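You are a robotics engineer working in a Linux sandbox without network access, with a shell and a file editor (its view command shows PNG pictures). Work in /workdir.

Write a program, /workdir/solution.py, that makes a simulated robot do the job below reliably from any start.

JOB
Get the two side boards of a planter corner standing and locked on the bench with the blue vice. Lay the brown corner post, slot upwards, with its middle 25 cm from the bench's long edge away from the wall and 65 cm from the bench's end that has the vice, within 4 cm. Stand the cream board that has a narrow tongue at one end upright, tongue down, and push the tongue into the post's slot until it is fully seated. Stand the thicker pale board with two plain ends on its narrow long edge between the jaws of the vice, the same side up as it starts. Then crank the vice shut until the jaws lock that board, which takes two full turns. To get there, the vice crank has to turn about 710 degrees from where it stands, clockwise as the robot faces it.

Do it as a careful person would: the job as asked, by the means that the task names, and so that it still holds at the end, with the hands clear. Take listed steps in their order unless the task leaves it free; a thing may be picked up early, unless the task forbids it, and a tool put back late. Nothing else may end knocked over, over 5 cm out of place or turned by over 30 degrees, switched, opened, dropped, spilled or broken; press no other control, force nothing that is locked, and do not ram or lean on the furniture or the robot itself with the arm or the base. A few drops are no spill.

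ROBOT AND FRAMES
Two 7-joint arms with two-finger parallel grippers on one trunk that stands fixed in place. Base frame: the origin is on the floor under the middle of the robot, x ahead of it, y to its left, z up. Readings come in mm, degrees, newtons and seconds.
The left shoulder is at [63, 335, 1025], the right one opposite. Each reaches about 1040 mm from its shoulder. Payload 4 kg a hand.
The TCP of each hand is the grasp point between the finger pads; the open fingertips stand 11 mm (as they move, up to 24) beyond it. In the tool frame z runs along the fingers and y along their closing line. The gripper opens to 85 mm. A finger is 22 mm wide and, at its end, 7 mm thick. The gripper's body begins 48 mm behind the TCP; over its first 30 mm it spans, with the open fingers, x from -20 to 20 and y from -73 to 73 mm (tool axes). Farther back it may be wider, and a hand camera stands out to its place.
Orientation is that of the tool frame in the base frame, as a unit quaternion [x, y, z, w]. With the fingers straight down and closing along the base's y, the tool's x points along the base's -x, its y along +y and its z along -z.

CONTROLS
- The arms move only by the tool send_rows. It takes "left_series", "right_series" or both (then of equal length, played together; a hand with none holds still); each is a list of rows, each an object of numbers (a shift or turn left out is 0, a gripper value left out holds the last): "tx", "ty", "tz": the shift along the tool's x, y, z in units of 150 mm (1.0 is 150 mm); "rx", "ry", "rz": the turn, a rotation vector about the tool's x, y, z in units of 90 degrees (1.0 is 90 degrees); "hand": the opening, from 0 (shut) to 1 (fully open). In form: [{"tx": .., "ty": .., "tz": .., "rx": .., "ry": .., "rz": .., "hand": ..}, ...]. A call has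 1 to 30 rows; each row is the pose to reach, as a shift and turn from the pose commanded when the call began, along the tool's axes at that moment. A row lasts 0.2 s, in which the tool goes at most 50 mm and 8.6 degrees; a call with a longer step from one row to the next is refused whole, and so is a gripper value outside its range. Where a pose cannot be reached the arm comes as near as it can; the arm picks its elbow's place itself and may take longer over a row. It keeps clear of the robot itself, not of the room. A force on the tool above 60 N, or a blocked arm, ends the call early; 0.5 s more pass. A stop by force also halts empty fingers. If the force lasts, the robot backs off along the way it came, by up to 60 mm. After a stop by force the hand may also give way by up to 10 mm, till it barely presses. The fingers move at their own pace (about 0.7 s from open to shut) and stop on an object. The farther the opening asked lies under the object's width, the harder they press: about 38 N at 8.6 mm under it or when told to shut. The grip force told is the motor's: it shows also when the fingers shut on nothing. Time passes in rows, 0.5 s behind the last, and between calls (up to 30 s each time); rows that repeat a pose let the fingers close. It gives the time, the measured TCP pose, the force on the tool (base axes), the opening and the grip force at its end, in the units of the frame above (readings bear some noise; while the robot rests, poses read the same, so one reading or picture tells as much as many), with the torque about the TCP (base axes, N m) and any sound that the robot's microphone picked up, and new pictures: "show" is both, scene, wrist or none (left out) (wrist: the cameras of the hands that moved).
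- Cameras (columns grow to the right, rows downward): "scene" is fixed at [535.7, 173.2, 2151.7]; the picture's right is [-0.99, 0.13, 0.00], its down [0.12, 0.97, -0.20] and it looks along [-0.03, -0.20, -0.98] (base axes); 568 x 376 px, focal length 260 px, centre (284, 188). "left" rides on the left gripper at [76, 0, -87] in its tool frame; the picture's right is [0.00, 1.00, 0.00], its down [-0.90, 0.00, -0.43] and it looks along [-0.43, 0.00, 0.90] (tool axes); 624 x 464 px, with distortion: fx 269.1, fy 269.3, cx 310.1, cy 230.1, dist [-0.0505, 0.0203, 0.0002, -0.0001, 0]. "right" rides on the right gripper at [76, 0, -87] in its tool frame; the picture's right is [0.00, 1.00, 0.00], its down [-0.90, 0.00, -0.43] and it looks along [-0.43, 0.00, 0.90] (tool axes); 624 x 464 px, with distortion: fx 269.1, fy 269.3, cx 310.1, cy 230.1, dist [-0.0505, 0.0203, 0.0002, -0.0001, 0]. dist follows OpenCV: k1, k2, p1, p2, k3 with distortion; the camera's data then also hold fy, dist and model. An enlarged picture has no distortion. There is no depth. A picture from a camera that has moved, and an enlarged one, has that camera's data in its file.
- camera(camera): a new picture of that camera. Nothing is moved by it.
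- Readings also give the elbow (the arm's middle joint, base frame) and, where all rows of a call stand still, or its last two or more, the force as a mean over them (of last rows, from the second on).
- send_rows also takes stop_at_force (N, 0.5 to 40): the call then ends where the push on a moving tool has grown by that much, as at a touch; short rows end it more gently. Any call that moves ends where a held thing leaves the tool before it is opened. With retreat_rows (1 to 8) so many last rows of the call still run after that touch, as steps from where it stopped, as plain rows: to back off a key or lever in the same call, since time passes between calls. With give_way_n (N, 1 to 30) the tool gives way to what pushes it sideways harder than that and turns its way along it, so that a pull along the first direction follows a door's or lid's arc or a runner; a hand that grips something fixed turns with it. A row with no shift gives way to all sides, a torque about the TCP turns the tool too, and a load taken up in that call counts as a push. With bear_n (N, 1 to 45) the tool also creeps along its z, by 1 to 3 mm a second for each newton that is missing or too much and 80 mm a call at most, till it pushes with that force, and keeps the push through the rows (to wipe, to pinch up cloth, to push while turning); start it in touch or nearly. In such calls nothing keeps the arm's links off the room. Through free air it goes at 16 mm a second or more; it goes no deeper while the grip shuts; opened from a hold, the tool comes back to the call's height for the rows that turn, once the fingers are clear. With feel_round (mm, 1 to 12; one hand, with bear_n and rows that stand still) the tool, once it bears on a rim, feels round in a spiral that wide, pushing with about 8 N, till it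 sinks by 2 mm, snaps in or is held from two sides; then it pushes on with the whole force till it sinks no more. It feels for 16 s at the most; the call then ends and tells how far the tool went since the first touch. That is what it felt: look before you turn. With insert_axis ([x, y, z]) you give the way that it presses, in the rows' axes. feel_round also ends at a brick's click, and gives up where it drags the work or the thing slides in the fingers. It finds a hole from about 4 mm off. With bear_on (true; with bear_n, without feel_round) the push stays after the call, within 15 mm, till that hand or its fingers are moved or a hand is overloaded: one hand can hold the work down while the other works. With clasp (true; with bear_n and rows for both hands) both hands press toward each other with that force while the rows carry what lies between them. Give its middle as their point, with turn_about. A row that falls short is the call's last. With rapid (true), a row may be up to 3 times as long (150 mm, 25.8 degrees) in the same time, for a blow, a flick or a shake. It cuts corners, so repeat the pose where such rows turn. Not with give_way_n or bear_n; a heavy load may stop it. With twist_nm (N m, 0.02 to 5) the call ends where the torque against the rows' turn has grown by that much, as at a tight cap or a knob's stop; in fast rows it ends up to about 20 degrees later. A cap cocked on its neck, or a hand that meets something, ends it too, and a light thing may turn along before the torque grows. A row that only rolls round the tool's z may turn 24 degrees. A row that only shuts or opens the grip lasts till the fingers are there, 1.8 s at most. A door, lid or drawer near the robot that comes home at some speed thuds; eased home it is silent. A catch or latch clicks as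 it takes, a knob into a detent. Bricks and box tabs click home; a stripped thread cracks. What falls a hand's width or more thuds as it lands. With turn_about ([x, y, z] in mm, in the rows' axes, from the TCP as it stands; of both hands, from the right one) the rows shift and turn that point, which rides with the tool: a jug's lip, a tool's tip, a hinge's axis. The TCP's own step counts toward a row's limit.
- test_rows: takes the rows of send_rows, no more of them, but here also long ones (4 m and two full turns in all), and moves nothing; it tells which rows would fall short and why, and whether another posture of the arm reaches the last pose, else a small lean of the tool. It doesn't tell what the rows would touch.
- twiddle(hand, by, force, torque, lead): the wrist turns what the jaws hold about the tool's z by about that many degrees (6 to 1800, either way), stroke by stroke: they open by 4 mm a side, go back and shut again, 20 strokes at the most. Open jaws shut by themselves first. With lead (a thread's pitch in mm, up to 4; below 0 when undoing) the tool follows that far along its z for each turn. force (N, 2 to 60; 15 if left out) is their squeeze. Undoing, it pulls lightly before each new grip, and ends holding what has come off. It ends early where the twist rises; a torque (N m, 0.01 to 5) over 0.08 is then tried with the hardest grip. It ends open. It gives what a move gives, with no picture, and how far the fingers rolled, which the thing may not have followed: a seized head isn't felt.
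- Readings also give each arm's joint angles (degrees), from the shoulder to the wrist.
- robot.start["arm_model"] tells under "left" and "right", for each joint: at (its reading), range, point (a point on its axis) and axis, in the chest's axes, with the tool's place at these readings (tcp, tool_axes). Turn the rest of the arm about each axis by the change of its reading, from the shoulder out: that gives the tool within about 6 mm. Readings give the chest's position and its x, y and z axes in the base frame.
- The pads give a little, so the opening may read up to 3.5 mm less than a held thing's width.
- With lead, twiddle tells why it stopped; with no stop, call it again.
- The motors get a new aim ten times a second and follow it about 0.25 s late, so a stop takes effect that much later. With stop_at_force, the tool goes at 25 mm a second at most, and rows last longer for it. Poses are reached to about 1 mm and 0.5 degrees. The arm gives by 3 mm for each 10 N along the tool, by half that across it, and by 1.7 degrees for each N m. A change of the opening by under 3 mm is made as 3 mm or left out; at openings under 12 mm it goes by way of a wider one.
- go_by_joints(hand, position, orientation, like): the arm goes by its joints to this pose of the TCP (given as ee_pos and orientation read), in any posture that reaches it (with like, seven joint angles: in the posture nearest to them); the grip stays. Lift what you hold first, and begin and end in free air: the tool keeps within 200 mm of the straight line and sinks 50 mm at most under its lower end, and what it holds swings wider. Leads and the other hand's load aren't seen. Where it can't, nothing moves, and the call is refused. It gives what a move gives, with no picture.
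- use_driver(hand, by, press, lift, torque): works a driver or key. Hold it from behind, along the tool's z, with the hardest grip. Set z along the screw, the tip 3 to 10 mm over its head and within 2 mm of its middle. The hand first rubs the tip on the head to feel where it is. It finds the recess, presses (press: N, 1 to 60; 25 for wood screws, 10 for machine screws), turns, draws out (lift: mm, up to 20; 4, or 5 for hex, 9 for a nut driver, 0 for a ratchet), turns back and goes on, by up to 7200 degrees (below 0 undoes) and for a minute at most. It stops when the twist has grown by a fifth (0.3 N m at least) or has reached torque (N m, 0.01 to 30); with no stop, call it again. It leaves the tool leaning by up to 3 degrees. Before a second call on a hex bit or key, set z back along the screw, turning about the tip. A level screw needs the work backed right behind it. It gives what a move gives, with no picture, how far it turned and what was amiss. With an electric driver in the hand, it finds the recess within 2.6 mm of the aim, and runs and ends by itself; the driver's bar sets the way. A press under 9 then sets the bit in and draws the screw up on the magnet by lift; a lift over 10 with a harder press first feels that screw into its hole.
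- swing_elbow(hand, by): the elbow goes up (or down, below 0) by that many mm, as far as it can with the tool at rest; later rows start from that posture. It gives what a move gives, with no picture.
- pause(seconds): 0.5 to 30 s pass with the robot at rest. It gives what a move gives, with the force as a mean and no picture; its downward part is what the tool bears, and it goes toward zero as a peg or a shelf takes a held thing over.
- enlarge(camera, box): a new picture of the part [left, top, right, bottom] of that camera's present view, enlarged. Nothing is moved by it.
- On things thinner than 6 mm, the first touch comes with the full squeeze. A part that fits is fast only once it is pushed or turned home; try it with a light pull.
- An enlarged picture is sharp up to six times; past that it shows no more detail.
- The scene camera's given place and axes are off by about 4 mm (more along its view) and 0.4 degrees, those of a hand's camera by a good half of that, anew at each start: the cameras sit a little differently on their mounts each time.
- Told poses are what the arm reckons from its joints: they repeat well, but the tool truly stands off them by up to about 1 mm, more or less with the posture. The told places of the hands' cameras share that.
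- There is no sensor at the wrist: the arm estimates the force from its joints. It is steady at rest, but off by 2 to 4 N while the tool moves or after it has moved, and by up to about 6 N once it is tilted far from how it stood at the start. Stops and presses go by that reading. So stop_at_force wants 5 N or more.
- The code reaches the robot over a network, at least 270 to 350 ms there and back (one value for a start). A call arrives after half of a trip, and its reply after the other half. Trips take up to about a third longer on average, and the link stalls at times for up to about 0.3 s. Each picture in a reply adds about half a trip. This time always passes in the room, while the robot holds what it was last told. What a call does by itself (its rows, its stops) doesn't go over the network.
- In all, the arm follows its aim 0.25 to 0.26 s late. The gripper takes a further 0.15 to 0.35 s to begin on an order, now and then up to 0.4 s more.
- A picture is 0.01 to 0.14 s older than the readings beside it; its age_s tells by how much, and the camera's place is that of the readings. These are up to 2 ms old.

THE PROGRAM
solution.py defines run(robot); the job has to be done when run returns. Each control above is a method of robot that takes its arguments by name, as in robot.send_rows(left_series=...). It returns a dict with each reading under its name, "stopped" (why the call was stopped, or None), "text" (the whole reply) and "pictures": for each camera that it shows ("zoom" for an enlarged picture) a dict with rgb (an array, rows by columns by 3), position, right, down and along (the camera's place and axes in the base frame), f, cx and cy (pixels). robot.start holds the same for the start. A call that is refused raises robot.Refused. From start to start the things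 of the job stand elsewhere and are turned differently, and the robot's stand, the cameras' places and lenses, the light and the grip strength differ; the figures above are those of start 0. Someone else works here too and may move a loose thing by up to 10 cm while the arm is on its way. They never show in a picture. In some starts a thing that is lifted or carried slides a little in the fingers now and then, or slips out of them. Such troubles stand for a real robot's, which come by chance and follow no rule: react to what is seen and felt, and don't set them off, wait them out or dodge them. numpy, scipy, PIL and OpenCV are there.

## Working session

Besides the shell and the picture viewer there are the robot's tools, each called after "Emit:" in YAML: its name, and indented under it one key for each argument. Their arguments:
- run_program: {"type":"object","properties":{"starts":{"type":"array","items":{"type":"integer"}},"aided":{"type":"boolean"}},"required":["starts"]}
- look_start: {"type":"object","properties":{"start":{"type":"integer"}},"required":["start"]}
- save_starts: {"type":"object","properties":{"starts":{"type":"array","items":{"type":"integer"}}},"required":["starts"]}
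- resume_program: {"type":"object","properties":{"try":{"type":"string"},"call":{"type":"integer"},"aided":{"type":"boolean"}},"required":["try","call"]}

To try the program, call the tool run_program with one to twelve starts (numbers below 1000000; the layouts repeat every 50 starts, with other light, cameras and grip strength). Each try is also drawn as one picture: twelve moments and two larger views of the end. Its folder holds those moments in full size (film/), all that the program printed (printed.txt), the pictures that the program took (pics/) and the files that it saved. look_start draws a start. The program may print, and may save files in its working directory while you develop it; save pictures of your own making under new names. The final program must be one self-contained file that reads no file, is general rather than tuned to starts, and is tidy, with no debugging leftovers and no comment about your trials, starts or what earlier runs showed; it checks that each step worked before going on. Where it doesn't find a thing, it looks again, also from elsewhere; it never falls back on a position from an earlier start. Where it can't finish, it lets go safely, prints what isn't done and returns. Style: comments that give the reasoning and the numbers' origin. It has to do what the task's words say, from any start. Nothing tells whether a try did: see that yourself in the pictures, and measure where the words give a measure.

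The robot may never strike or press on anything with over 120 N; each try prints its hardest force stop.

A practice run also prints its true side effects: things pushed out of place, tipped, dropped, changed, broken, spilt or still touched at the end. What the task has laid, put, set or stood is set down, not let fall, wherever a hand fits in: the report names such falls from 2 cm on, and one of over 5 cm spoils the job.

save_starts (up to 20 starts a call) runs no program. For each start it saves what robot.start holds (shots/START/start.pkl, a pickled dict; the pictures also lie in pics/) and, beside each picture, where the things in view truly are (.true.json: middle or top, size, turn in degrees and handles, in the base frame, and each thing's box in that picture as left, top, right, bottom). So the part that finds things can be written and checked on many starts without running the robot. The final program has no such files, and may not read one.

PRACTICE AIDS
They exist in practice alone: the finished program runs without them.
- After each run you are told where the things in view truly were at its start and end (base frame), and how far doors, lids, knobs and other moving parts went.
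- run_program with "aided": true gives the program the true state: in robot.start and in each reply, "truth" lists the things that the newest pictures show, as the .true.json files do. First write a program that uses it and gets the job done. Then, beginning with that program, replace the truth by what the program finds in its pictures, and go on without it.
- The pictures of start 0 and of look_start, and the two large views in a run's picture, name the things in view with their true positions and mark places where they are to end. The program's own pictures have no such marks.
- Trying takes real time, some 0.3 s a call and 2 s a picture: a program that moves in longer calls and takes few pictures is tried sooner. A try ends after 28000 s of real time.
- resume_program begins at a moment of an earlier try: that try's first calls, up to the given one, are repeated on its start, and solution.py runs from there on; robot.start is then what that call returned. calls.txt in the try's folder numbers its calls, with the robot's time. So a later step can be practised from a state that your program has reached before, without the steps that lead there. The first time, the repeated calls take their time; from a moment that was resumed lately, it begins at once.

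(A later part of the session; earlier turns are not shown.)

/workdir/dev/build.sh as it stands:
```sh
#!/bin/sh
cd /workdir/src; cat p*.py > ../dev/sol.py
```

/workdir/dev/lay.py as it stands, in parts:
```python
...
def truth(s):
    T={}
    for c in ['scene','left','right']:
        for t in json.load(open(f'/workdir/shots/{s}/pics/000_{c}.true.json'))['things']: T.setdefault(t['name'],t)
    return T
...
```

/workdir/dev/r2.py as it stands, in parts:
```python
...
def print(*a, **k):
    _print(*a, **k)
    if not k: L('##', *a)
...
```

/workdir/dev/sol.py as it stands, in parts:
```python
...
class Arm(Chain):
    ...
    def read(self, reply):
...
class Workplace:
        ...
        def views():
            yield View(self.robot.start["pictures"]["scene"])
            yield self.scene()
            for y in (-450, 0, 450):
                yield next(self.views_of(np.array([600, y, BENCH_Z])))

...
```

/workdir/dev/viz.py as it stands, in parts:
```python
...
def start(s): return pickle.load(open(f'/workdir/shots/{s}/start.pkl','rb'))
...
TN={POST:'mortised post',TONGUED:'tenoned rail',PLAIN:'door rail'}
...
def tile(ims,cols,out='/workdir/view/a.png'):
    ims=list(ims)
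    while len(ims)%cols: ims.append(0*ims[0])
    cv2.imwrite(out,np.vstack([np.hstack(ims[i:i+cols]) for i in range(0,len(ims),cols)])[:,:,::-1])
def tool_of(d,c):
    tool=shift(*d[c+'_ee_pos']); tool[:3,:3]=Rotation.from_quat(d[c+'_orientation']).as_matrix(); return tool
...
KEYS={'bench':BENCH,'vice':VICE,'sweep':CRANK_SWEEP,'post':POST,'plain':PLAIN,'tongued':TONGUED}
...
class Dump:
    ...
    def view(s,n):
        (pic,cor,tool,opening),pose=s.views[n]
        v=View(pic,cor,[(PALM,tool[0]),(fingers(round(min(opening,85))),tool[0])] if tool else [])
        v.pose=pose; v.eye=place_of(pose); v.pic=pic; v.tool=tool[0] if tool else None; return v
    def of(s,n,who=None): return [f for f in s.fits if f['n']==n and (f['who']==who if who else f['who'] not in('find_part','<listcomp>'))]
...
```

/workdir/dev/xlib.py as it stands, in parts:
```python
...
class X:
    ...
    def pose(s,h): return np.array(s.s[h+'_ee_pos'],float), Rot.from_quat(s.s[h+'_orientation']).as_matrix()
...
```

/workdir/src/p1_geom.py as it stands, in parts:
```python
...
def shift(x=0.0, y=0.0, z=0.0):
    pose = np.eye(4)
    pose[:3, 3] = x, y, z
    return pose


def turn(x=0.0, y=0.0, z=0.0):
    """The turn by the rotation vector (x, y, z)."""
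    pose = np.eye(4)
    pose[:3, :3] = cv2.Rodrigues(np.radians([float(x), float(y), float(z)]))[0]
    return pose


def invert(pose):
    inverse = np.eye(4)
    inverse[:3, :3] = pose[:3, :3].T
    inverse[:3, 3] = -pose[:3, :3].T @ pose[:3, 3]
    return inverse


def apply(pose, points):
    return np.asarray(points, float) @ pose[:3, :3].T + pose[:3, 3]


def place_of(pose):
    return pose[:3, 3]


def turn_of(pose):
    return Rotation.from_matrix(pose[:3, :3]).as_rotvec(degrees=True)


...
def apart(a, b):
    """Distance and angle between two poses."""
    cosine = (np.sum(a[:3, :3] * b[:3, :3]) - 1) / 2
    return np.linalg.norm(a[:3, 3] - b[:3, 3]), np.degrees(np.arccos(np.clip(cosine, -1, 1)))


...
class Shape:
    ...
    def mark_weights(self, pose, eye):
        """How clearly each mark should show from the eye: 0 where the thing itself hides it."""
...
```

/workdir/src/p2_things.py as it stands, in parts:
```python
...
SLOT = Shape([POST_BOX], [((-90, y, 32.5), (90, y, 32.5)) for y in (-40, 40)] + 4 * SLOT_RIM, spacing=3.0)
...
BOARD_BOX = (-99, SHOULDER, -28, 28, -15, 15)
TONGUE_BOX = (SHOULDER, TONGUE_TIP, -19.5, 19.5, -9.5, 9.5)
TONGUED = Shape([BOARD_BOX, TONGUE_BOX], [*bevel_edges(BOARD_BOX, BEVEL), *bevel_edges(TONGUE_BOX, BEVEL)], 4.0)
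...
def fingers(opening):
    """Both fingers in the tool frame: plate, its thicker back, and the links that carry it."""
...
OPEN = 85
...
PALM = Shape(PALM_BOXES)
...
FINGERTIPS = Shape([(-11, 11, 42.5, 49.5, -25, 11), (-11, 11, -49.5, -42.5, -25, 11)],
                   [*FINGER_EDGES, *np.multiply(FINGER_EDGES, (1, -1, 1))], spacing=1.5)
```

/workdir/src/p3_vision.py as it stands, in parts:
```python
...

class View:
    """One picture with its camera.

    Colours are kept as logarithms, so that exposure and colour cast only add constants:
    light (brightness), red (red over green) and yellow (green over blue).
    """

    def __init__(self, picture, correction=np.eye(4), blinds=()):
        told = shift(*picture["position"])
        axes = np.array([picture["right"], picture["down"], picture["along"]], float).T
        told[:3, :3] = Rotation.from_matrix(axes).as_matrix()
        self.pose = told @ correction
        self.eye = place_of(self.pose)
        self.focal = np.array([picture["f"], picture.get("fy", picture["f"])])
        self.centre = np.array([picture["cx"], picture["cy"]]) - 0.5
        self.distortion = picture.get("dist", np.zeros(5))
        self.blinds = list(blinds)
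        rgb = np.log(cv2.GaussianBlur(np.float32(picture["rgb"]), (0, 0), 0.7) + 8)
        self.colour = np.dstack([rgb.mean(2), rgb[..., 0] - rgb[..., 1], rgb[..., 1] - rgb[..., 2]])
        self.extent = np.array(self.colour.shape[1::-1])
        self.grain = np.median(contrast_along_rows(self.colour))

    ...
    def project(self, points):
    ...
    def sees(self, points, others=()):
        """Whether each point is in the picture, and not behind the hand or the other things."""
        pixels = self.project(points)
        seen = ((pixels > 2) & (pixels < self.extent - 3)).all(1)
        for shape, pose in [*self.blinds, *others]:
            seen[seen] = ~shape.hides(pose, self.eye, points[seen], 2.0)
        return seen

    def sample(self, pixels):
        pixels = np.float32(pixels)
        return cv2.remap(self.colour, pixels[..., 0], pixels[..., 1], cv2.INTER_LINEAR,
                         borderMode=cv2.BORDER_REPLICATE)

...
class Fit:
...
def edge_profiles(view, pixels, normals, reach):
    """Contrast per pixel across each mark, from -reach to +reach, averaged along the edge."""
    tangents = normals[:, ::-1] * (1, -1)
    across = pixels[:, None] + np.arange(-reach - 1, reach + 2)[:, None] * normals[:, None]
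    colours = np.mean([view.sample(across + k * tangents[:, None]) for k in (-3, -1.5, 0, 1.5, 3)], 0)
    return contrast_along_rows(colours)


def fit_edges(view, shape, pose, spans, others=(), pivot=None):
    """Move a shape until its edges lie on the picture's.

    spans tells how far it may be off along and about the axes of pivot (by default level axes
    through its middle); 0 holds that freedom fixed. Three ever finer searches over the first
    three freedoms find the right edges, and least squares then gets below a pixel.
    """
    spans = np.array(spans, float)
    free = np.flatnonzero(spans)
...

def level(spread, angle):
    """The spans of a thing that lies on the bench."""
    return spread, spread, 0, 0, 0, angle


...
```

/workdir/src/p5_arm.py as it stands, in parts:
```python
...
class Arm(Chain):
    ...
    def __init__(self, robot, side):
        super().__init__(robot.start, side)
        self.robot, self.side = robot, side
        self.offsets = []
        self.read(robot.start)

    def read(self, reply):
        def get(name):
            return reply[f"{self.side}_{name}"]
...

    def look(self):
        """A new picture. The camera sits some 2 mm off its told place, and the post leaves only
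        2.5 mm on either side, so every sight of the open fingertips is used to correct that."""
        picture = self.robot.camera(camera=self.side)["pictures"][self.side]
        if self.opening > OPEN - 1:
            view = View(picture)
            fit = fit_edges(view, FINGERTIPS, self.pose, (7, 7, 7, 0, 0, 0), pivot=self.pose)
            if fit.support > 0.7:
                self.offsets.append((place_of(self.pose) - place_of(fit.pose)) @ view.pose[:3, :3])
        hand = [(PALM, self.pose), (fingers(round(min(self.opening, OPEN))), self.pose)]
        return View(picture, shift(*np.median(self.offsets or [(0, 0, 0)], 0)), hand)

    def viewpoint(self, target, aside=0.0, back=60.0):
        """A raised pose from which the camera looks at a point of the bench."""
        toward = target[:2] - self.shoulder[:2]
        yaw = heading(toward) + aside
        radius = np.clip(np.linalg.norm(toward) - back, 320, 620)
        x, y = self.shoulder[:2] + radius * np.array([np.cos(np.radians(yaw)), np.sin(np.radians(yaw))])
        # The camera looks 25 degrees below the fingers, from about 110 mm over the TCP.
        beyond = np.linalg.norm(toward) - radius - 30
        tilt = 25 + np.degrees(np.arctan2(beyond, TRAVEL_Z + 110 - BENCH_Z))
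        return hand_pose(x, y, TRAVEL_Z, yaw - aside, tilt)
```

```bash
cd /workdir; sed -i 's/-19.5, 19.5, -9.5, 9.5/-20, 20, -10, 10/' src/p2_things.py; sh dev/build.sh; cd dev; cat > t14.py <<'EOF'
from viz import *
d=Dump('014')
for n in (27,28,32,58,59):
    v=d.view(n); f=d.of(n)[-1]; t=f['truth']['mortised post']; p=shift(*t['centre'][:2],882.5)@turn(z=t['yaw'])
    p=fit_edges(v,SLOT,p,level(4,2)).pose
    out='%d'%n
    for ax,lo,hi in ((1,-46,46),(0,-26,26)):
        ys=np.arange(lo,hi,.1); A,B=np.meshgrid(np.linspace(-6,6,20),ys,indexing='ij')
        c=v.sample(v.project(apply(p,np.dstack([A,B,0*A+32.5] if ax else [B,A,0*A+32.5])))).mean(0)
        g=np.linalg.norm((c[4:]-c[:-4])*(.5,1,1),axis=1); k=np.flatnonzero((g==ndimage.maximum_filter1d(g,13))&(g>.1*g.max()))
        out+=' | '+' '.join('%.1f(%.0f)'%(ys[i+2],g[i]*1000) for i in k)
    print(out,'eye',apply(invert(p),v.eye))
print({k:v for k,v in truth(0)['mortise'].items() if k!='box'})
# in-hand fits from the nominal hold
for ns in ((36,37,38,39),(44,45,46,47,48),(57,58,59,60,61,62),(66,67,68,69),(29,30,31)):
    f=d.of(ns[0])[0]; hold=invert(d.view(ns[0]).tool)@f['pose']; sh=KEYS[f['shape']]
    for n in ns:
        if not d.of(n,'see_held'): continue
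        v=d.view(n); pose=v.tool@hold; t=d.of(n)[0]['truth'][TN[sh]]
        pivot=shift(*place_of(v.tool)-place_of(pose))@pose
        g=fit_edges(v,sh,pose,(15,0,15,0,12,0),[(KEYS[a],b) for a,b in d.of(n)[0]['others']],pivot)
        print(n,'sup %.2f ends %.2f'%(g.support,g.ends),'by',place_of(invert(pose)@g.pose),turn_of(invert(pose)@g.pose)[1].round(1),'err',(place_of(g.pose)-t['centre'])@pose[:3,:3],'nominal err',(place_of(pose)-t['centre'])@pose[:3,:3],t['tilt'])
EOF
python3 t14.py
```

```text
27 | -39.5(22) -9.5(164) -4.4(17) 0.5(17) 8.5(95) 9.9(121) 39.7(80) | -19.2(106) 9.1(39) 19.4(264) eye [121.9  -2.  183.1]
28 | -45.8(33) -39.4(33) -9.5(174) -8.7(177) -6.8(31) 8.0(122) 10.2(113) 39.4(69) | -19.1(89) 14.2(33) 14.9(33) 19.9(264) eye [111.6  -2.6 140.2]
32 | -39.6(20) -9.8(155) 10.0(106) 39.7(61) | -19.9(54) 19.6(214) eye [123.3  -3.4 180.2]
58 | -3.6(14) -1.7(12) 9.8(103) 40.3(30) 41.2(31) | -19.9(111) 16.3(23) 17.6(34) 19.9(186) eye [  -1.2 -127.4  180. ]
59 | -10.1(130) 0.5(131) | -23.6(11) -22.1(17) -20.2(47) -18.9(37) 16.7(21) 17.9(36) 20.1(81) eye [  -3.3 -133.7  147.9]
{'name': 'mortise', 'top': [518.0, 122.0, 875.0], 'size': [40.0, 20.0], 'yaw': -98.0}
36 sup 0.62 ends 0.52 by [-0.1  0.  -7.5] -0.2 err [ 1.6 -0.7 -1.7] nominal err [ 1.7 -0.7  5.7] 2
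37 sup 0.53 ends 0.70 by [-3.1  0.   5.1] 9.7 err [-1.  -1.6  9.8] nominal err [ 2.1 -1.6  4.7] 2
38 sup 0.70 ends 0.76 by [ 0.1 -0.  -5. ] 7.6 err [ 1.4 -0.6 -0.3] nominal err [ 1.3 -0.6  4.7] 0
39 sup 0.66 ends 0.73 by [ 0.3 -0.  -5.7] 7.8 err [ 1.6 -0.7 -0.7] nominal err [ 1.2 -0.7  5.1] 0
44 sup 0.61 ends 0.48 by [-1.8  0.   0.2] 3.2 err [ 1.4 -0.3 -0.9] nominal err [ 3.1 -0.3 -1.1] 0
45 sup 0.61 ends 0.59 by [-3.4 -0.  -0.6] 3.4 err [-0.6 -0.9 -0.6] nominal err [ 2.9 -0.9 -0. ] 0
46 sup 0.64 ends 0.54 by [-1.6  0.  -1.3] 2.1 err [ 1.7 -1.  -2.1] nominal err [ 3.3 -1.  -0.8] 1
47 sup 0.65 ends 0.57 by [-1.9 -0.  -2.1] 1.2 err [ 1.4 -0.7 -2.5] nominal err [ 3.3 -0.7 -0.4] 1
48 sup 0.67 ends 0.58 by [-1.7  0.   0.1] 2.5 err [ 1.3 -0.9 -0.4] nominal err [ 3.  -0.9 -0.5] 0
57 sup 0.87 ends 0.82 by [ 2.3 -0.  -0.1] 0.7 err [ 0.7 -0.3  0.2] nominal err [-1.6 -0.3  0.3] 1
58 sup 0.73 ends 0.90 by [ 4.9 -0.  -4.6] 0.1 err [ 2.7 -0.8 -4.5] nominal err [-2.3 -0.8  0.1] 90
59 sup 0.81 ends 0.87 by [ 0.9  0.  -0.9] -0.3 err [-1.  -0.3 -0.7] nominal err [-1.9 -0.3  0.2] 91
60 sup 0.80 ends 0.88 by [ 0.8 -0.  -0.4] -0.2 err [-0.5 -1.4 -0.1] nominal err [-1.3 -1.4  0.3] 92
61 sup 0.62 ends 0.83 by [ 3.4  0.  -5.2] -1.6 err [ 2.  -1.4 -5.3] nominal err [-1.4 -1.4 -0. ] 92
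62 sup 0.73 ends 0.78 by [ 1.8  0.  -3.4] 2.1 err [ 1.4 -0.9 -3.3] nominal err [-0.4 -0.9  0.1] 103
66 sup 0.61 ends 0.60 by [-2.5  0.   0.6] 0.5 err [ 0.2 -0.4  1.6] nominal err [ 2.7 -0.4  0.9] 1
67 sup 0.60 ends 0.62 by [-2.6  0.  -0.3] -0.2 err [ 0.1 -0.1  0.4] nominal err [ 2.7 -0.1  0.7] 0
68 sup 0.62 ends 0.68 by [-2.6  0.  -0.7] -0.3 err [ 0.5 -0.2 -0.3] nominal err [ 3.  -0.2  0.4] 1
29 sup 0.71 ends 0.91 by [ 3.  0. -2.] -0.1 err [ 1.3  0.  -2.4] nominal err [-1.7  0.  -0.4] 0
30 sup 0.83 ends 0.95 by [ 0.9  0.  -1.8] -0.5 err [-0.5  0.7 -0.9] nominal err [-1.4  0.7  0.9] 0
31 sup 0.80 ends 0.91 by [ 1.9  0.  -2.3] -0.2 err [-0.   0.2 -1.2] nominal err [-2.   0.2  1.2] 0
```

```bash
cd /workdir; python3 - <<'EOF'
s=open('src/p3_vision.py').read()
i=s.index('def fit_edges'); j=s.index('def level(')
s=s[:i]+'''def trial_offsets(slopes, size):
    """Some 8000 offsets up to size that move the marks in even steps; and that step, in pixels.

    slopes holds how each freedom moves each mark. Freedoms often do nearly the same, as
    depth and tilt do, so the grid follows their principal directions.
    """
    directions = np.linalg.svd(slopes, full_matrices=False)[2]
    extents = size * np.abs(directions).sum(1)
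    sweeps = extents * np.percentile(np.abs(slopes @ directions.T), 97, axis=0)
    step = 0.7
    while np.prod(2 * np.ceil(sweeps / step) + 1) > 8000:
        step *= 1.1
    halves = np.ceil(sweeps / step).astype(int)
    axes = [np.arange(-half, half + 1) * extent / max(half, 1) for half, extent in zip(halves, extents)]
    trials = np.reshape(np.meshgrid(*axes), (len(axes), -1)).T @ directions
    return trials[np.abs(trials).max(1) <= 1.1 * size], step


def fit_edges(view, shape, pose, spans, others=(), pivot=None):
    """Move a shape until its edges lie on the picture's.

    spans tells how far it may be off along and about the axes of pivot (by default level axes
    through its middle); 0 holds that freedom fixed. Three ever finer searches over the first
    three freedoms find the right edges, and least squares then gets below a pixel.
    """
    spans = np.array(spans, float)
    free = np.flatnonzero(spans)
    pivot = shift(*place_of(pose)) if pivot is None else pivot
    offset = np.zeros(len(free))

    def moved(values):
        six = np.zeros(6)
        six[free] = values * spans[free]
        return pivot @ shift(*six[:3]) @ turn(*six[3:]) @ invert(pivot) @ pose

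    for size in (1.0, 0.45, 0.2, 0, 0, 0):
        now = moved(offset)
        clarity = shape.mark_weights(now, view.eye)
        seen = (clarity > 0) & view.sees(apply(now, shape.marks), others)
        if seen.sum() < 12:
            return Fit(pose, 0.0, 0.0, 0.0)
        marks, directions, counts = shape.marks[seen], shape.mark_directions[seen], clarity[seen]
        pixels = view.project(apply(now, marks))
        tangents = view.project(apply(now, marks + directions)) - pixels
        normals = tangents[:, ::-1] * (1, -1) / (np.linalg.norm(tangents, axis=1)[:, None] + 1e-9)
        slopes = np.array([((view.project(apply(moved(offset + 0.01 * unit), marks)) - pixels)
                            * normals).sum(1) / 0.01 for unit in np.eye(len(free))]).T
        reach = int(np.clip(size * np.abs(slopes[:, :3]).sum(1).max(), 0, 110)) + 6
        contrast = edge_profiles(view, pixels, normals, reach)
        # An edge is a crest of the contrast that stands well above the picture's grain. It counts
        # less beside a higher crest, as a bevel's inner rim does beside the outline.
        crests = (contrast ** 2 / (contrast ** 2 + (2.5 * view.grain) ** 2)
                  * (contrast >= ndimage.maximum_filter1d(contrast, 3, axis=1)))
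        rank = np.sqrt(contrast / (ndimage.maximum_filter1d(contrast, 15, axis=1) + 1e-9))
        rows = np.arange(len(pixels))
        if size:
            trials, step = trial_offsets(slopes[:, :3], size)
            kernel = np.maximum(0, 1 - np.abs(np.arange(-12, 13)) / (step + 1.3))
            votes = ndimage.grey_dilation(crests * rank, structure=kernel[None] - 1, mode="constant").clip(0)
            columns = np.rint(trials @ slopes[:, :3].T).astype(int) + reach
            scores = votes[rows, columns.clip(0, 2 * reach)] @ counts / counts.sum()
            # Where the edges leave a choice, the given pose is the likelier one.
            offset[:3] += trials[np.argmax(scores - 0.02 * np.linalg.norm(offset[:3] + trials, axis=1))]
            continue
        nearness = np.exp(-0.5 * (np.arange(-reach, reach + 1) / 1.5) ** 2)
        peak = (crests * nearness)[:, 1:-1].argmax(1) + 1
        before, at, after = (contrast[rows, peak + k] for k in (-1, 0, 1))
        errors = peak - reach + np.clip((after - before) / (2 * (2 * at - before - after) + 1e-9), -.5, .5)
        weights = counts * crests[rows, peak] / (1 + errors ** 2) ** 2
        # Neighbouring marks share their errors, hence the firm pull back to the given pose.
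        normal = slopes.T @ (weights[:, None] * slopes) + 4 * np.eye(len(free))
        offset += np.linalg.solve(normal, slopes.T @ (weights * errors) - 4 * offset)
    hits, crosswise = crests[rows, peak] * (np.abs(errors) < 1.5), counts * (np.abs(directions[:, 0]) < 0.5)
    return Fit(moved(offset), hits @ counts / counts.sum(), hits @ crosswise / (crosswise.sum() + 1),
               counts.sum() / clarity.sum())


'''+s[j:]
open('src/p3_vision.py','w').write(s)
EOF
sh dev/build.sh; cd dev; cat > t15.py <<'EOF'
from viz import *
# in-hand fits from perturbed holds
rng=np.random.default_rng(0)
for run in sys.argv[1].split(','):
  d=Dump(run)
  for f in d.fits:
    if f['who']!='see_held' or f['spans'][1]: continue
    n=f['n']; v=d.view(n); sh=KEYS[f['shape']]; t=f['truth'][TN[sh]]; oth=[(KEYS[a],b) for a,b in f['others']]
    def fit(pose): return fit_edges(v,sh,pose,(15,0,15,0,12,0),oth,shift(*place_of(v.tool)-place_of(pose))@pose)
    t0=time.time(); g=fit(f['out']); dt=time.time()-t0
    res=[]
    for k in range(6):
        P=shift(*place_of(v.tool)-place_of(g.pose))@g.pose
        h=fit(P@shift(rng.uniform(-10,10),0,rng.uniform(-10,10))@turn(y=rng.uniform(-8,8))@invert(P)@g.pose)
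        res.append('%.1f/%.1f'%apart(h.pose@shift(90),g.pose@shift(90))+('(%.2f)'%h.support if apart(h.pose,g.pose)[0]>1.5 else ''))
    print(n,f['shape'][:3],'sup %.2f ends %.2f'%(g.support,g.ends),'err',(place_of(g.pose)-t['centre'])@g.pose[:3,:3],'tilt %s/%.1f'%(t['tilt'],np.degrees(np.arccos(g.pose[2,2]))),*res,'%.2fs'%dt)
EOF
python3 t15.py 014
```

```text
29 pos sup 0.69 ends 0.91 err [ 1.2  0.  -2.4] tilt 0/0.3 0.1/0.0 0.5/0.2 0.0/0.0 10.3/0.0(0.70) 0.0/0.0 0.1/0.0 0.02s
30 pos sup 0.84 ends 0.95 err [-0.5  0.7 -0.9] tilt 0/0.4 0.2/0.1 0.0/0.0 0.1/0.0 0.1/0.0 0.0/0.0 0.2/0.1 0.02s
31 pos sup 0.65 ends 0.48 err [ 0.1  0.2 -1.3] tilt 0/0.3 6.9/0.6(0.53) 0.5/0.2 1.1/0.5 1.7/0.9 1.8/0.9 0.4/0.1 0.02s
36 ton sup 0.56 ends 0.68 err [ 0.2 -0.7 11.1] tilt 2/7.6 0.8/7.1(0.63) 6.2/10.1(0.58) 6.2/10.1(0.58) 6.3/10.1(0.59) 0.9/7.0(0.64) 5.7/1.9(0.59) 0.05s
37 ton sup 0.60 ends 0.85 err [-2.7 -1.6 19.5] tilt 2/9.8 9.6/0.0(0.53) 6.0/1.7(0.49) 9.5/0.0(0.54) 12.7/0.0(0.55) 0.0/0.1 6.0/1.4(0.54) 0.05s
38 ton sup 0.68 ends 0.73 err [ 1.5 -0.6 -0.1] tilt 0/2.1 8.8/4.3(0.76) 8.9/4.3(0.76) 8.8/4.3(0.75) 0.2/0.1 0.2/0.1 0.2/0.1 0.05s
39 ton sup 0.76 ends 0.78 err [ 2.7 -0.7 -2.7] tilt 0/1.7 0.2/0.0 0.0/0.1 0.1/0.0 9.8/4.9(0.65) 0.1/0.1 0.1/0.1 0.05s
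40 ton sup 0.61 ends 0.47 err [ 0.8 -0.3 -2.7] tilt 2/5.5 2.7/1.6(0.75) 2.6/1.6(0.76) 2.6/1.5(0.75) 12.2/6.2(0.71) 2.7/1.7(0.75) 12.3/6.2(0.71) 0.05s
44 ton sup 0.61 ends 0.61 err [-0.  -0.3  1.5] tilt 0/0.7 6.7/2.9(0.59) 8.8/10.4(0.63) 0.3/0.3 0.1/0.1 9.7/10.2(0.64) 6.4/1.8(0.55) 0.05s
45 ton sup 0.56 ends 0.59 err [-0.  -0.9  1.2] tilt 0/0.7 0.1/0.0 8.6/10.1(0.63) 7.0/3.0(0.56) 0.0/0.0 10.8/10.1(0.62) 9.4/10.2(0.60) 0.05s
46 ton sup 0.61 ends 0.61 err [ 0.4 -1.   1. ] tilt 1/1.0 5.7/1.5(0.55) 0.1/0.1 0.1/0.0 6.3/2.7(0.57) 0.1/0.2 0.1/0.1 0.05s
47 ton sup 0.64 ends 0.61 err [ 0.1 -0.7  2. ] tilt 1/1.5 0.2/0.2 1.4/1.1 9.0/10.9(0.64) 1.3/1.0 1.3/1.0 7.0/3.1(0.59) 0.06s
48 ton sup 0.64 ends 0.64 err [ 0.1 -0.9  0. ] tilt 0/0.7 10.8/12.6(0.58) 0.0/0.1 0.0/0.2 0.0/0.0 6.3/3.1(0.58) 6.3/3.3(0.59) 0.06s
57 ton sup 0.86 ends 0.82 err [ 1.1 -0.3 -0.9] tilt 1/0.5 0.6/0.3 0.8/0.7(0.88) 0.2/0.2 0.1/0.1 0.1/0.0 0.7/0.5 0.04s
58 ton sup 0.74 ends 0.83 err [ 0.6 -0.5 -3.9] tilt 90/88.7 3.8/1.6(0.69) 3.8/1.6(0.70) 3.8/1.6(0.69) 3.8/1.6(0.69) 3.7/1.6(0.69) 3.8/1.6(0.69) 0.04s
59 ton sup 0.52 ends 0.84 err [-4.2  1.4  5.3] tilt 91/91.6 8.6/3.7(0.57) 0.0/0.1 8.4/3.6(0.61) 8.5/3.7(0.59) 5.1/2.1(0.52) 8.2/3.6(0.60) 0.04s
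60 ton sup 0.60 ends 0.82 err [-2.3 -0.1  3.4] tilt 92/92.5 0.1/0.0 0.1/0.0 0.1/0.0 0.0/0.0 0.0/0.0 0.0/0.0 0.04s
61 ton sup 0.56 ends 0.66 err [-2.6 -1.6  2.7] tilt 92/89.9 3.2/3.1(0.64) 3.1/3.0(0.63) 3.2/3.0(0.64) 3.1/3.0(0.63) 3.2/3.0(0.64) 3.1/3.0(0.63) 0.06s
62 ton sup 0.69 ends 0.85 err [ 0.5 -0.6 -1.3] tilt 103/104.6 9.9/4.9(0.66) 6.9/4.1(0.66) 7.6/5.2(0.66) 1.2/2.0(0.62) 5.0/3.0 7.7/6.3(0.68) 0.03s
66 ton sup 0.62 ends 0.62 err [ 0.2 -0.4  1.6] tilt 1/0.9 0.0/0.0 0.3/0.2 6.7/2.9(0.62) 6.7/3.1(0.62) 6.3/1.3(0.63) 6.0/1.3(0.56) 0.06s
67 ton sup 0.60 ends 0.61 err [ 0.1 -0.1  0.5] tilt 0/0.4 0.1/0.1 0.1/0.1 7.8/10.4(0.67) 0.0/0.0 6.4/3.0(0.56) 0.1/0.1 0.06s
68 ton sup 0.60 ends 0.66 err [ 0.4 -0.2 -0.2] tilt 1/0.2 0.0/0.0 0.1/0.2 0.0/0.0 0.0/0.1 0.0/0.1 0.1/0.1 0.06s
```

```bash
cd /workdir/dev; cat > t16.py <<'EOF'
from viz import *
d=Dump('014'); ims=[]
for n0,n in ((44,45),(57,58),(57,59)):
    f=d.of(n0)[0]; hold=invert(d.view(n0).tool)@f['pose']; v=d.view(n); pose=v.tool@hold@shift(-3 if n==45 else 2)
    k=3; im=cv2.resize(v.pic['rgb'],None,fx=k,fy=k,interpolation=cv2.INTER_CUBIC)
    w=TONGUED.mark_weights(pose,v.eye); pts=apply(pose,TONGUED.marks); ok=(w>0)&v.sees(pts)
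    for q,c in zip((v.project(pts[ok])+.5)*k-.5,w[ok]): cv2.circle(im,tuple(np.int32(q*16)),18,(255,0,0) if c>.5 else (0,0,255),-1,cv2.LINE_AA,4)
    ims.append(im[:1150,660:1230])
    print(place_of(invert(v.tool)@v.pose),v.grain)
tile(ims,3)
EOF
python3 t16.py
```

```text
[ 75.2   1.4 -85.1] 0.005387596652895542
[ 75.1   1.5 -86.1] 0.007993711502993456
[ 74.6   1.5 -86.5] 0.007670535411517064
```

View /workdir/view/a.png

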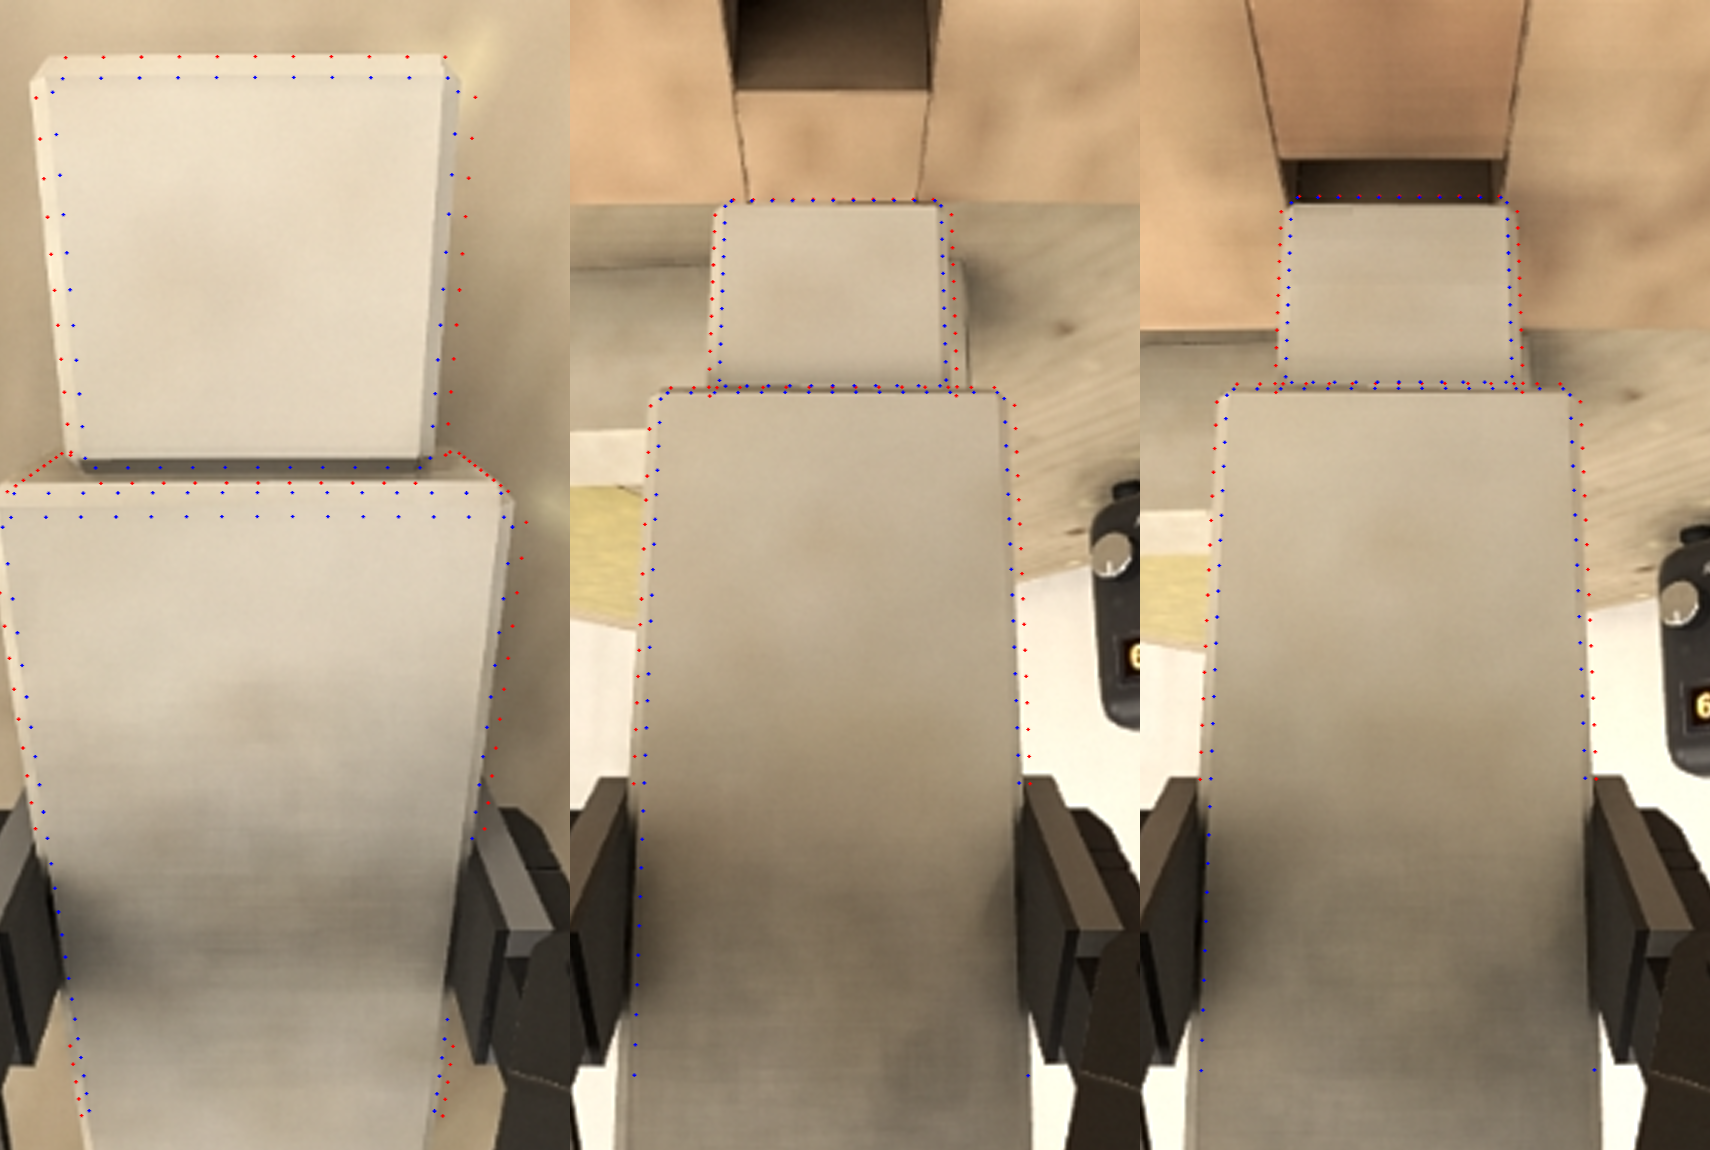

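```bash
cd /workdir/dev; cat > t17.py <<'EOF'
from viz import *
d=Dump('014'); st=start(0)
mount=invert(tool_of(st,'left'))@View(st['pictures']['left']).pose
print('mount',place_of(mount))
for s in range(1,40,6):
    e=start(s); print(s,[ (place_of(m).round(1).tolist(),turn_of(invert(mount)@m).round(2).tolist()) for c in ('left','right') for m in [invert(tool_of(e,c))@View(e['pictures'][c]).pose]])
np.set_printoptions(precision=2)
for n in sorted(d.views):
    (pic,cor,tool,op),_=d.views[n]
    if not tool or op<84 or n<3 or n>56: continue
    v=View(pic); T=v.pose@invert(mount)
    if apart(T,tool[0])[0]>5: continue
    piv=v.pose.copy(); piv[:3,3]=place_of(T)
    f=fit_edges(v,FINGERTIPS,T,(7,7,7,0,0,0),pivot=piv)
    g=fit_edges(v,FINGERTIPS,f.pose,(2,2,2,0,0,2),pivot=piv); h=fit_edges(v,FINGERTIPS,f.pose,(2,2,2,2,2,2),pivot=piv)
    print(n,'lag %.1f'%apart(T,tool[0])[0],'%.2f %.2f %.2f'%(f.support,g.support,h.support),place_of(invert(T)@f.pose),'roll %.2f'%turn_of(invert(piv)@g.pose@invert(T)@piv)[2],turn_of(invert(piv)@h.pose@invert(T)@piv))
EOF
python3 t17.py | awk 'NR<9 || NR%2==0'
```

```text
mount [ 76.3  -0.4 -87.5]
1 [([76.1, 0.3, -87.4], [0.05, -0.03, 0.05]), ([75.1, 0.0, -86.0], [-0.01, -0.0, 0.1])]
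7 [([76.1, 0.2, -87.4], [-0.01, 0.04, 0.08]), ([75.2, -0.6, -85.6], [-0.01, 0.04, 0.03])]
13 [([75.2, -0.1, -87.3], [-0.08, 0.12, -0.01]), ([76.3, 0.1, -86.2], [0.01, -0.02, 0.0])]
19 [([75.9, 0.8, -87.5], [0.04, 0.05, 0.06]), ([75.3, -0.2, -85.4], [0.07, 0.03, 0.1])]
25 [([75.3, -0.1, -87.4], [-0.05, -0.02, 0.0]), ([76.6, -0.1, -85.8], [-0.03, -0.0, -0.01])]
31 [([75.7, 0.2, -87.4], [0.03, -0.04, 0.0]), ([75.7, -0.3, -86.0], [0.0, -0.0, 0.02])]
37 [([75.9, -0.8, -87.7], [0.03, 0.02, 0.03]), ([75.9, 0.8, -85.3], [-0.01, 0.04, 0.01])]
4 lag 2.2 0.95 0.99 0.99 [ 1.3  -2.41 -1.45] roll -0.33 [-0.42 -0.05 -0.32]
6 lag 1.4 0.97 0.97 0.97 [ 1.3  -2.41 -1.18] roll -0.26 [-0.19 -0.31 -0.11]
9 lag 0.9 0.97 0.97 0.98 [ 1.31 -2.41 -1.19] roll -0.24 [-0.19 -0.32 -0.09]
12 lag 0.8 0.96 0.97 0.98 [ 1.32 -2.42 -1.19] roll -0.23 [-0.14 -0.33 -0.09]
15 lag 1.0 0.95 0.96 0.97 [ 1.3  -2.45 -0.91] roll -0.22 [-0.25 -0.39 -0.02]
18 lag 0.9 0.96 0.98 0.98 [ 1.31 -2.42 -1.19] roll -0.24 [-0.18 -0.34 -0.09]
21 lag 1.6 0.96 0.97 0.98 [ 1.31 -2.41 -1.15] roll -0.21 [-0.13 -0.38 -0.03]
24 lag 0.8 0.97 0.98 0.98 [ 1.31 -2.42 -1.19] roll -0.24 [-0.2  -0.35 -0.07]
27 lag 1.6 0.98 0.99 0.99 [ 1.29 -2.46 -0.91] roll -0.30 [-0.47 -0.07 -0.26]
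32 lag 0.8 0.98 0.99 0.99 [ 1.27 -2.45 -0.91] roll -0.32 [-0.43 -0.12 -0.26]
42 lag 1.4 0.96 0.99 0.99 [ 1.24 -2.41 -1.25] roll -0.33 [-0.3  -0.09 -0.29]
51 lag 1.2 0.98 0.99 0.99 [ 1.23 -2.4  -1.23] roll -0.34 [-0.34 -0.05 -0.32]
55 lag 2.2 0.96 0.99 0.99 [ 1.23 -2.4  -1.27] roll -0.32 [-0.36 -0.1  -0.28]
```

```bash
cd /workdir; python3 - <<'EOF'
def sub(path, a, b, n=1):
    s=open(path).read(); assert a in s, (path,a); open(path,'w').write(s.replace(a,b,n))
s=open('src/p5_arm.py').read()
i=s.index('    def look(self)'); j=s.index('    def viewpoint')
s=s[:i]+'''    def look(self):
        """A new picture, and the tool's pose at its moment.

        The camera sits some 2 mm and 0.3 degrees off its told place, and the post leaves only
        2.5 mm on either side, so every sight of the open fingertips is used to correct that.
        """
        picture = self.robot.camera(camera=self.side)["pictures"][self.side]
        told = camera_pose(picture)
        self.pose = told @ invert(self.mount)
        if self.opening > OPEN - 1:
            fit = fit_edges(View(picture), FINGERTIPS, self.pose, (7, 7, 7, 0, 0, 1.5), pivot=told)
            if fit.support > 0.7:
                error = invert(told) @ self.pose @ invert(fit.pose) @ told
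                self.errors.append([*place_of(error), *turn_of(error)])
        error = np.median(self.errors or [np.zeros(6)], 0)
        hand = [(PALM, self.pose), (fingers(round(min(self.opening, OPEN))), self.pose)]
        return View(picture, shift(*error[:3]) @ turn(*error[3:]), hand)

'''+s[j:]
s=s.replace('''        self.offsets = []
        self.read(robot.start)
''','''        self.read(robot.start)
        self.mount = invert(self.pose) @ camera_pose(robot.start["pictures"][side])
        self.errors = []
''')
open('src/p5_arm.py','w').write(s)
sub('src/p3_vision.py','''        told = shift(*picture["position"])
        axes = np.array([picture["right"], picture["down"], picture["along"]], float).T
        told[:3, :3] = Rotation.from_matrix(axes).as_matrix()
        self.pose = told @ correction
''','''        self.pose = camera_pose(picture) @ correction
''')
sub('src/p3_vision.py','''class View:''','''def camera_pose(picture):
    pose = shift(*picture["position"])
    axes = np.array([picture["right"], picture["down"], picture["along"]], float).T
    pose[:3, :3] = Rotation.from_matrix(axes).as_matrix()
    return pose


class View:''')
EOF
sh dev/build.sh; cd dev; cat > t15b.py <<'EOF'
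from viz import *
rng=np.random.default_rng(0)
d=Dump('014'); st=start(0)
mount=invert(tool_of(st,'left'))@View(st['pictures']['left']).pose
(pic,cor,tool,op),_=d.views[27]; told=camera_pose(pic); T=told@invert(mount)
fit=fit_edges(View(pic),FINGERTIPS,T,(7,7,7,0,0,1.5),pivot=told); E=invert(told)@T@invert(fit.pose)@told; print(place_of(E),turn_of(E))
def view(n):
    (pic,cor,tool,op),_=d.views[n]; T=camera_pose(pic)@invert(mount); v=View(pic,E,[(PALM,T),(fingers(round(op)),T)]); v.tool=T; return v
for ns in ((44,45,46,47,48),(57,58,59,60,61,62),(66,67,68),(29,30,31)):
    f=d.of(ns[0])[0]; sh=KEYS[f['shape']]; v=view(ns[0]); pose=v.tool@invert(d.view(ns[0]).tool)@f['pose']
    g=fit_edges(v,sh,pose,level(5,1.5)); hold=invert(v.tool)@g.pose; print('first',g.support,g.ends,place_of(invert(pose)@g.pose),turn_of(invert(pose)@g.pose))
    for n in ns:
        v=view(n); f=d.of(n)[0]; t=f['truth'][TN[sh]]; oth=[(KEYS[a],b) for a,b in f['others']]
        def fit(pose): return fit_edges(v,sh,pose,(15,0,15,0,12,0),oth,shift(*place_of(v.tool)-place_of(pose))@pose)
        g=fit(v.tool@hold); res=[]
        for k in range(6):
            P=shift(*place_of(v.tool)-place_of(g.pose))@g.pose
            h=fit(P@shift(rng.uniform(-10,10),0,rng.uniform(-10,10))@turn(y=rng.uniform(-8,8))@invert(P)@g.pose)
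            res.append('%.1f/%.1f'%apart(h.pose@shift(90),g.pose@shift(90))+('(%.2f)'%h.support if apart(h.pose,g.pose)[0]>1.5 else ''))
        print(n,f['shape'][:3],'sup %.2f ends %.2f'%(g.support,g.ends),'err',(place_of(g.pose)-t['centre'])@g.pose[:3,:3],'tilt %s/%.1f'%(t['tilt'],np.degrees(np.arccos(g.pose[2,2]))),*res)
EOF
python3 t15b.py
```

```text
[2.7 0.7 1.5] [0.  0.  0.3]
first 0.7922991582068605 0.6027474372979308 [-2.6 -0.  -0. ] [ 0.  -0.  -0.1]
44 ton sup 0.80 ends 0.61 err [-0.2 -0.2 -0.5] tilt 0/0.7 0.0/0.0 0.0/0.0 0.0/0.0 0.0/0.0 0.1/0.0 0.0/0.0
45 ton sup 0.81 ends 0.64 err [-0.2 -0.5 -1.3] tilt 0/0.5 0.0/0.0 0.0/0.0 0.0/0.0 0.0/0.0 0.0/0.0 0.0/0.0
46 ton sup 0.83 ends 0.67 err [ 0.2 -0.9 -0.8] tilt 1/1.2 0.0/0.0 0.0/0.0 0.0/0.0 0.0/0.0 0.0/0.0 0.0/0.0
47 ton sup 0.85 ends 0.69 err [-0.1 -0.4 -0.2] tilt 1/1.7 0.0/0.0 0.0/0.0 0.0/0.0 0.0/0.0 0.0/0.0 0.0/0.0
48 ton sup 0.85 ends 0.73 err [-0.1 -1.  -0.4] tilt 0/0.7 0.0/0.0 0.0/0.0 0.0/0.0 0.0/0.0 0.0/0.0 0.0/0.0
first 0.8623197550995013 0.7700644346603965 [ 1.3 -0.1  0. ] [ 0.  -0.  -0.4]
57 ton sup 0.88 ends 0.82 err [ 0.3 -0.5 -0.5] tilt 1/0.7 0.0/0.0 0.2/0.1 0.0/0.0 0.0/0.0 0.0/0.0 0.0/0.0
58 ton sup 0.82 ends 0.82 err [-1.2 -0.4 -1.4] tilt 90/89.6 0.0/0.0 0.0/0.0 0.0/0.0 0.0/0.0 0.0/0.0 0.0/0.0
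59 ton sup 0.82 ends 0.85 err [-1.5 -0.5 -1.5] tilt 91/89.8 0.0/0.0 0.0/0.0 0.4/0.3 0.0/0.0 0.0/0.0 0.0/0.0
60 ton sup 0.80 ends 0.83 err [-0.7 -1.5 -1.3] tilt 92/91.4 0.0/0.0 0.0/0.0 0.0/0.0 0.0/0.0 0.0/0.0 0.0/0.0
61 ton sup 0.78 ends 0.83 err [-0.3 -1.  -1.8] tilt 92/91.5 0.0/0.0 0.0/0.0 0.0/0.0 11.7/0.8(0.62) 0.0/0.0 0.0/0.0
62 ton sup 0.78 ends 0.86 err [ 0.6 -0.9 -0.9] tilt 103/107.0 0.0/0.1 0.1/0.0 0.1/0.2 0.1/0.1 0.1/0.1 0.0/0.1
first 0.5826968298779475 0.5831026934939665 [-2.6 -0.5 -0. ] [ 0.   0.  -0.2]
66 ton sup 0.58 ends 0.58 err [-0.4 -0.6  0.9] tilt 1/0.6 0.0/0.0 0.0/0.0 0.0/0.1 0.1/0.2 0.0/0.1 0.0/0.0
67 ton sup 0.58 ends 0.62 err [-0.6 -0.5  0.7] tilt 0/0.3 4.7/3.0 0.0/0.1 0.0/0.0 0.0/0.0 0.0/0.0 0.0/0.0
68 ton sup 0.61 ends 0.65 err [-0.3 -0.7  0.5] tilt 1/0.8 0.0/0.0 0.0/0.1 0.0/0.1 0.0/0.0 0.0/0.0 0.0/0.0
first 0.6330216084919825 0.9083916538636782 [-1.  0.  0.] [-0.  -0.  -1.5]
29 pos sup 0.75 ends 0.91 err [-0.6  0.9 -1.5] tilt 0/1.1 7.8/4.0(0.71) 7.9/4.1(0.71) 0.2/0.1 0.1/0.0 0.4/0.1 0.1/0.0
30 pos sup 0.74 ends 0.91 err [ 3.3  0.9 -0.8] tilt 0/3.1 4.7/2.4(0.60) 8.4/4.4(0.79) 7.5/3.9(0.71) 8.4/4.4(0.79) 0.6/0.2 8.3/4.3(0.75)
31 pos sup 0.76 ends 0.91 err [-1.5  0.8 -0.4] tilt 0/1.2 0.5/0.2 0.4/0.1 0.5/0.2 0.2/0.1 0.1/0.0 0.5/0.2
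```

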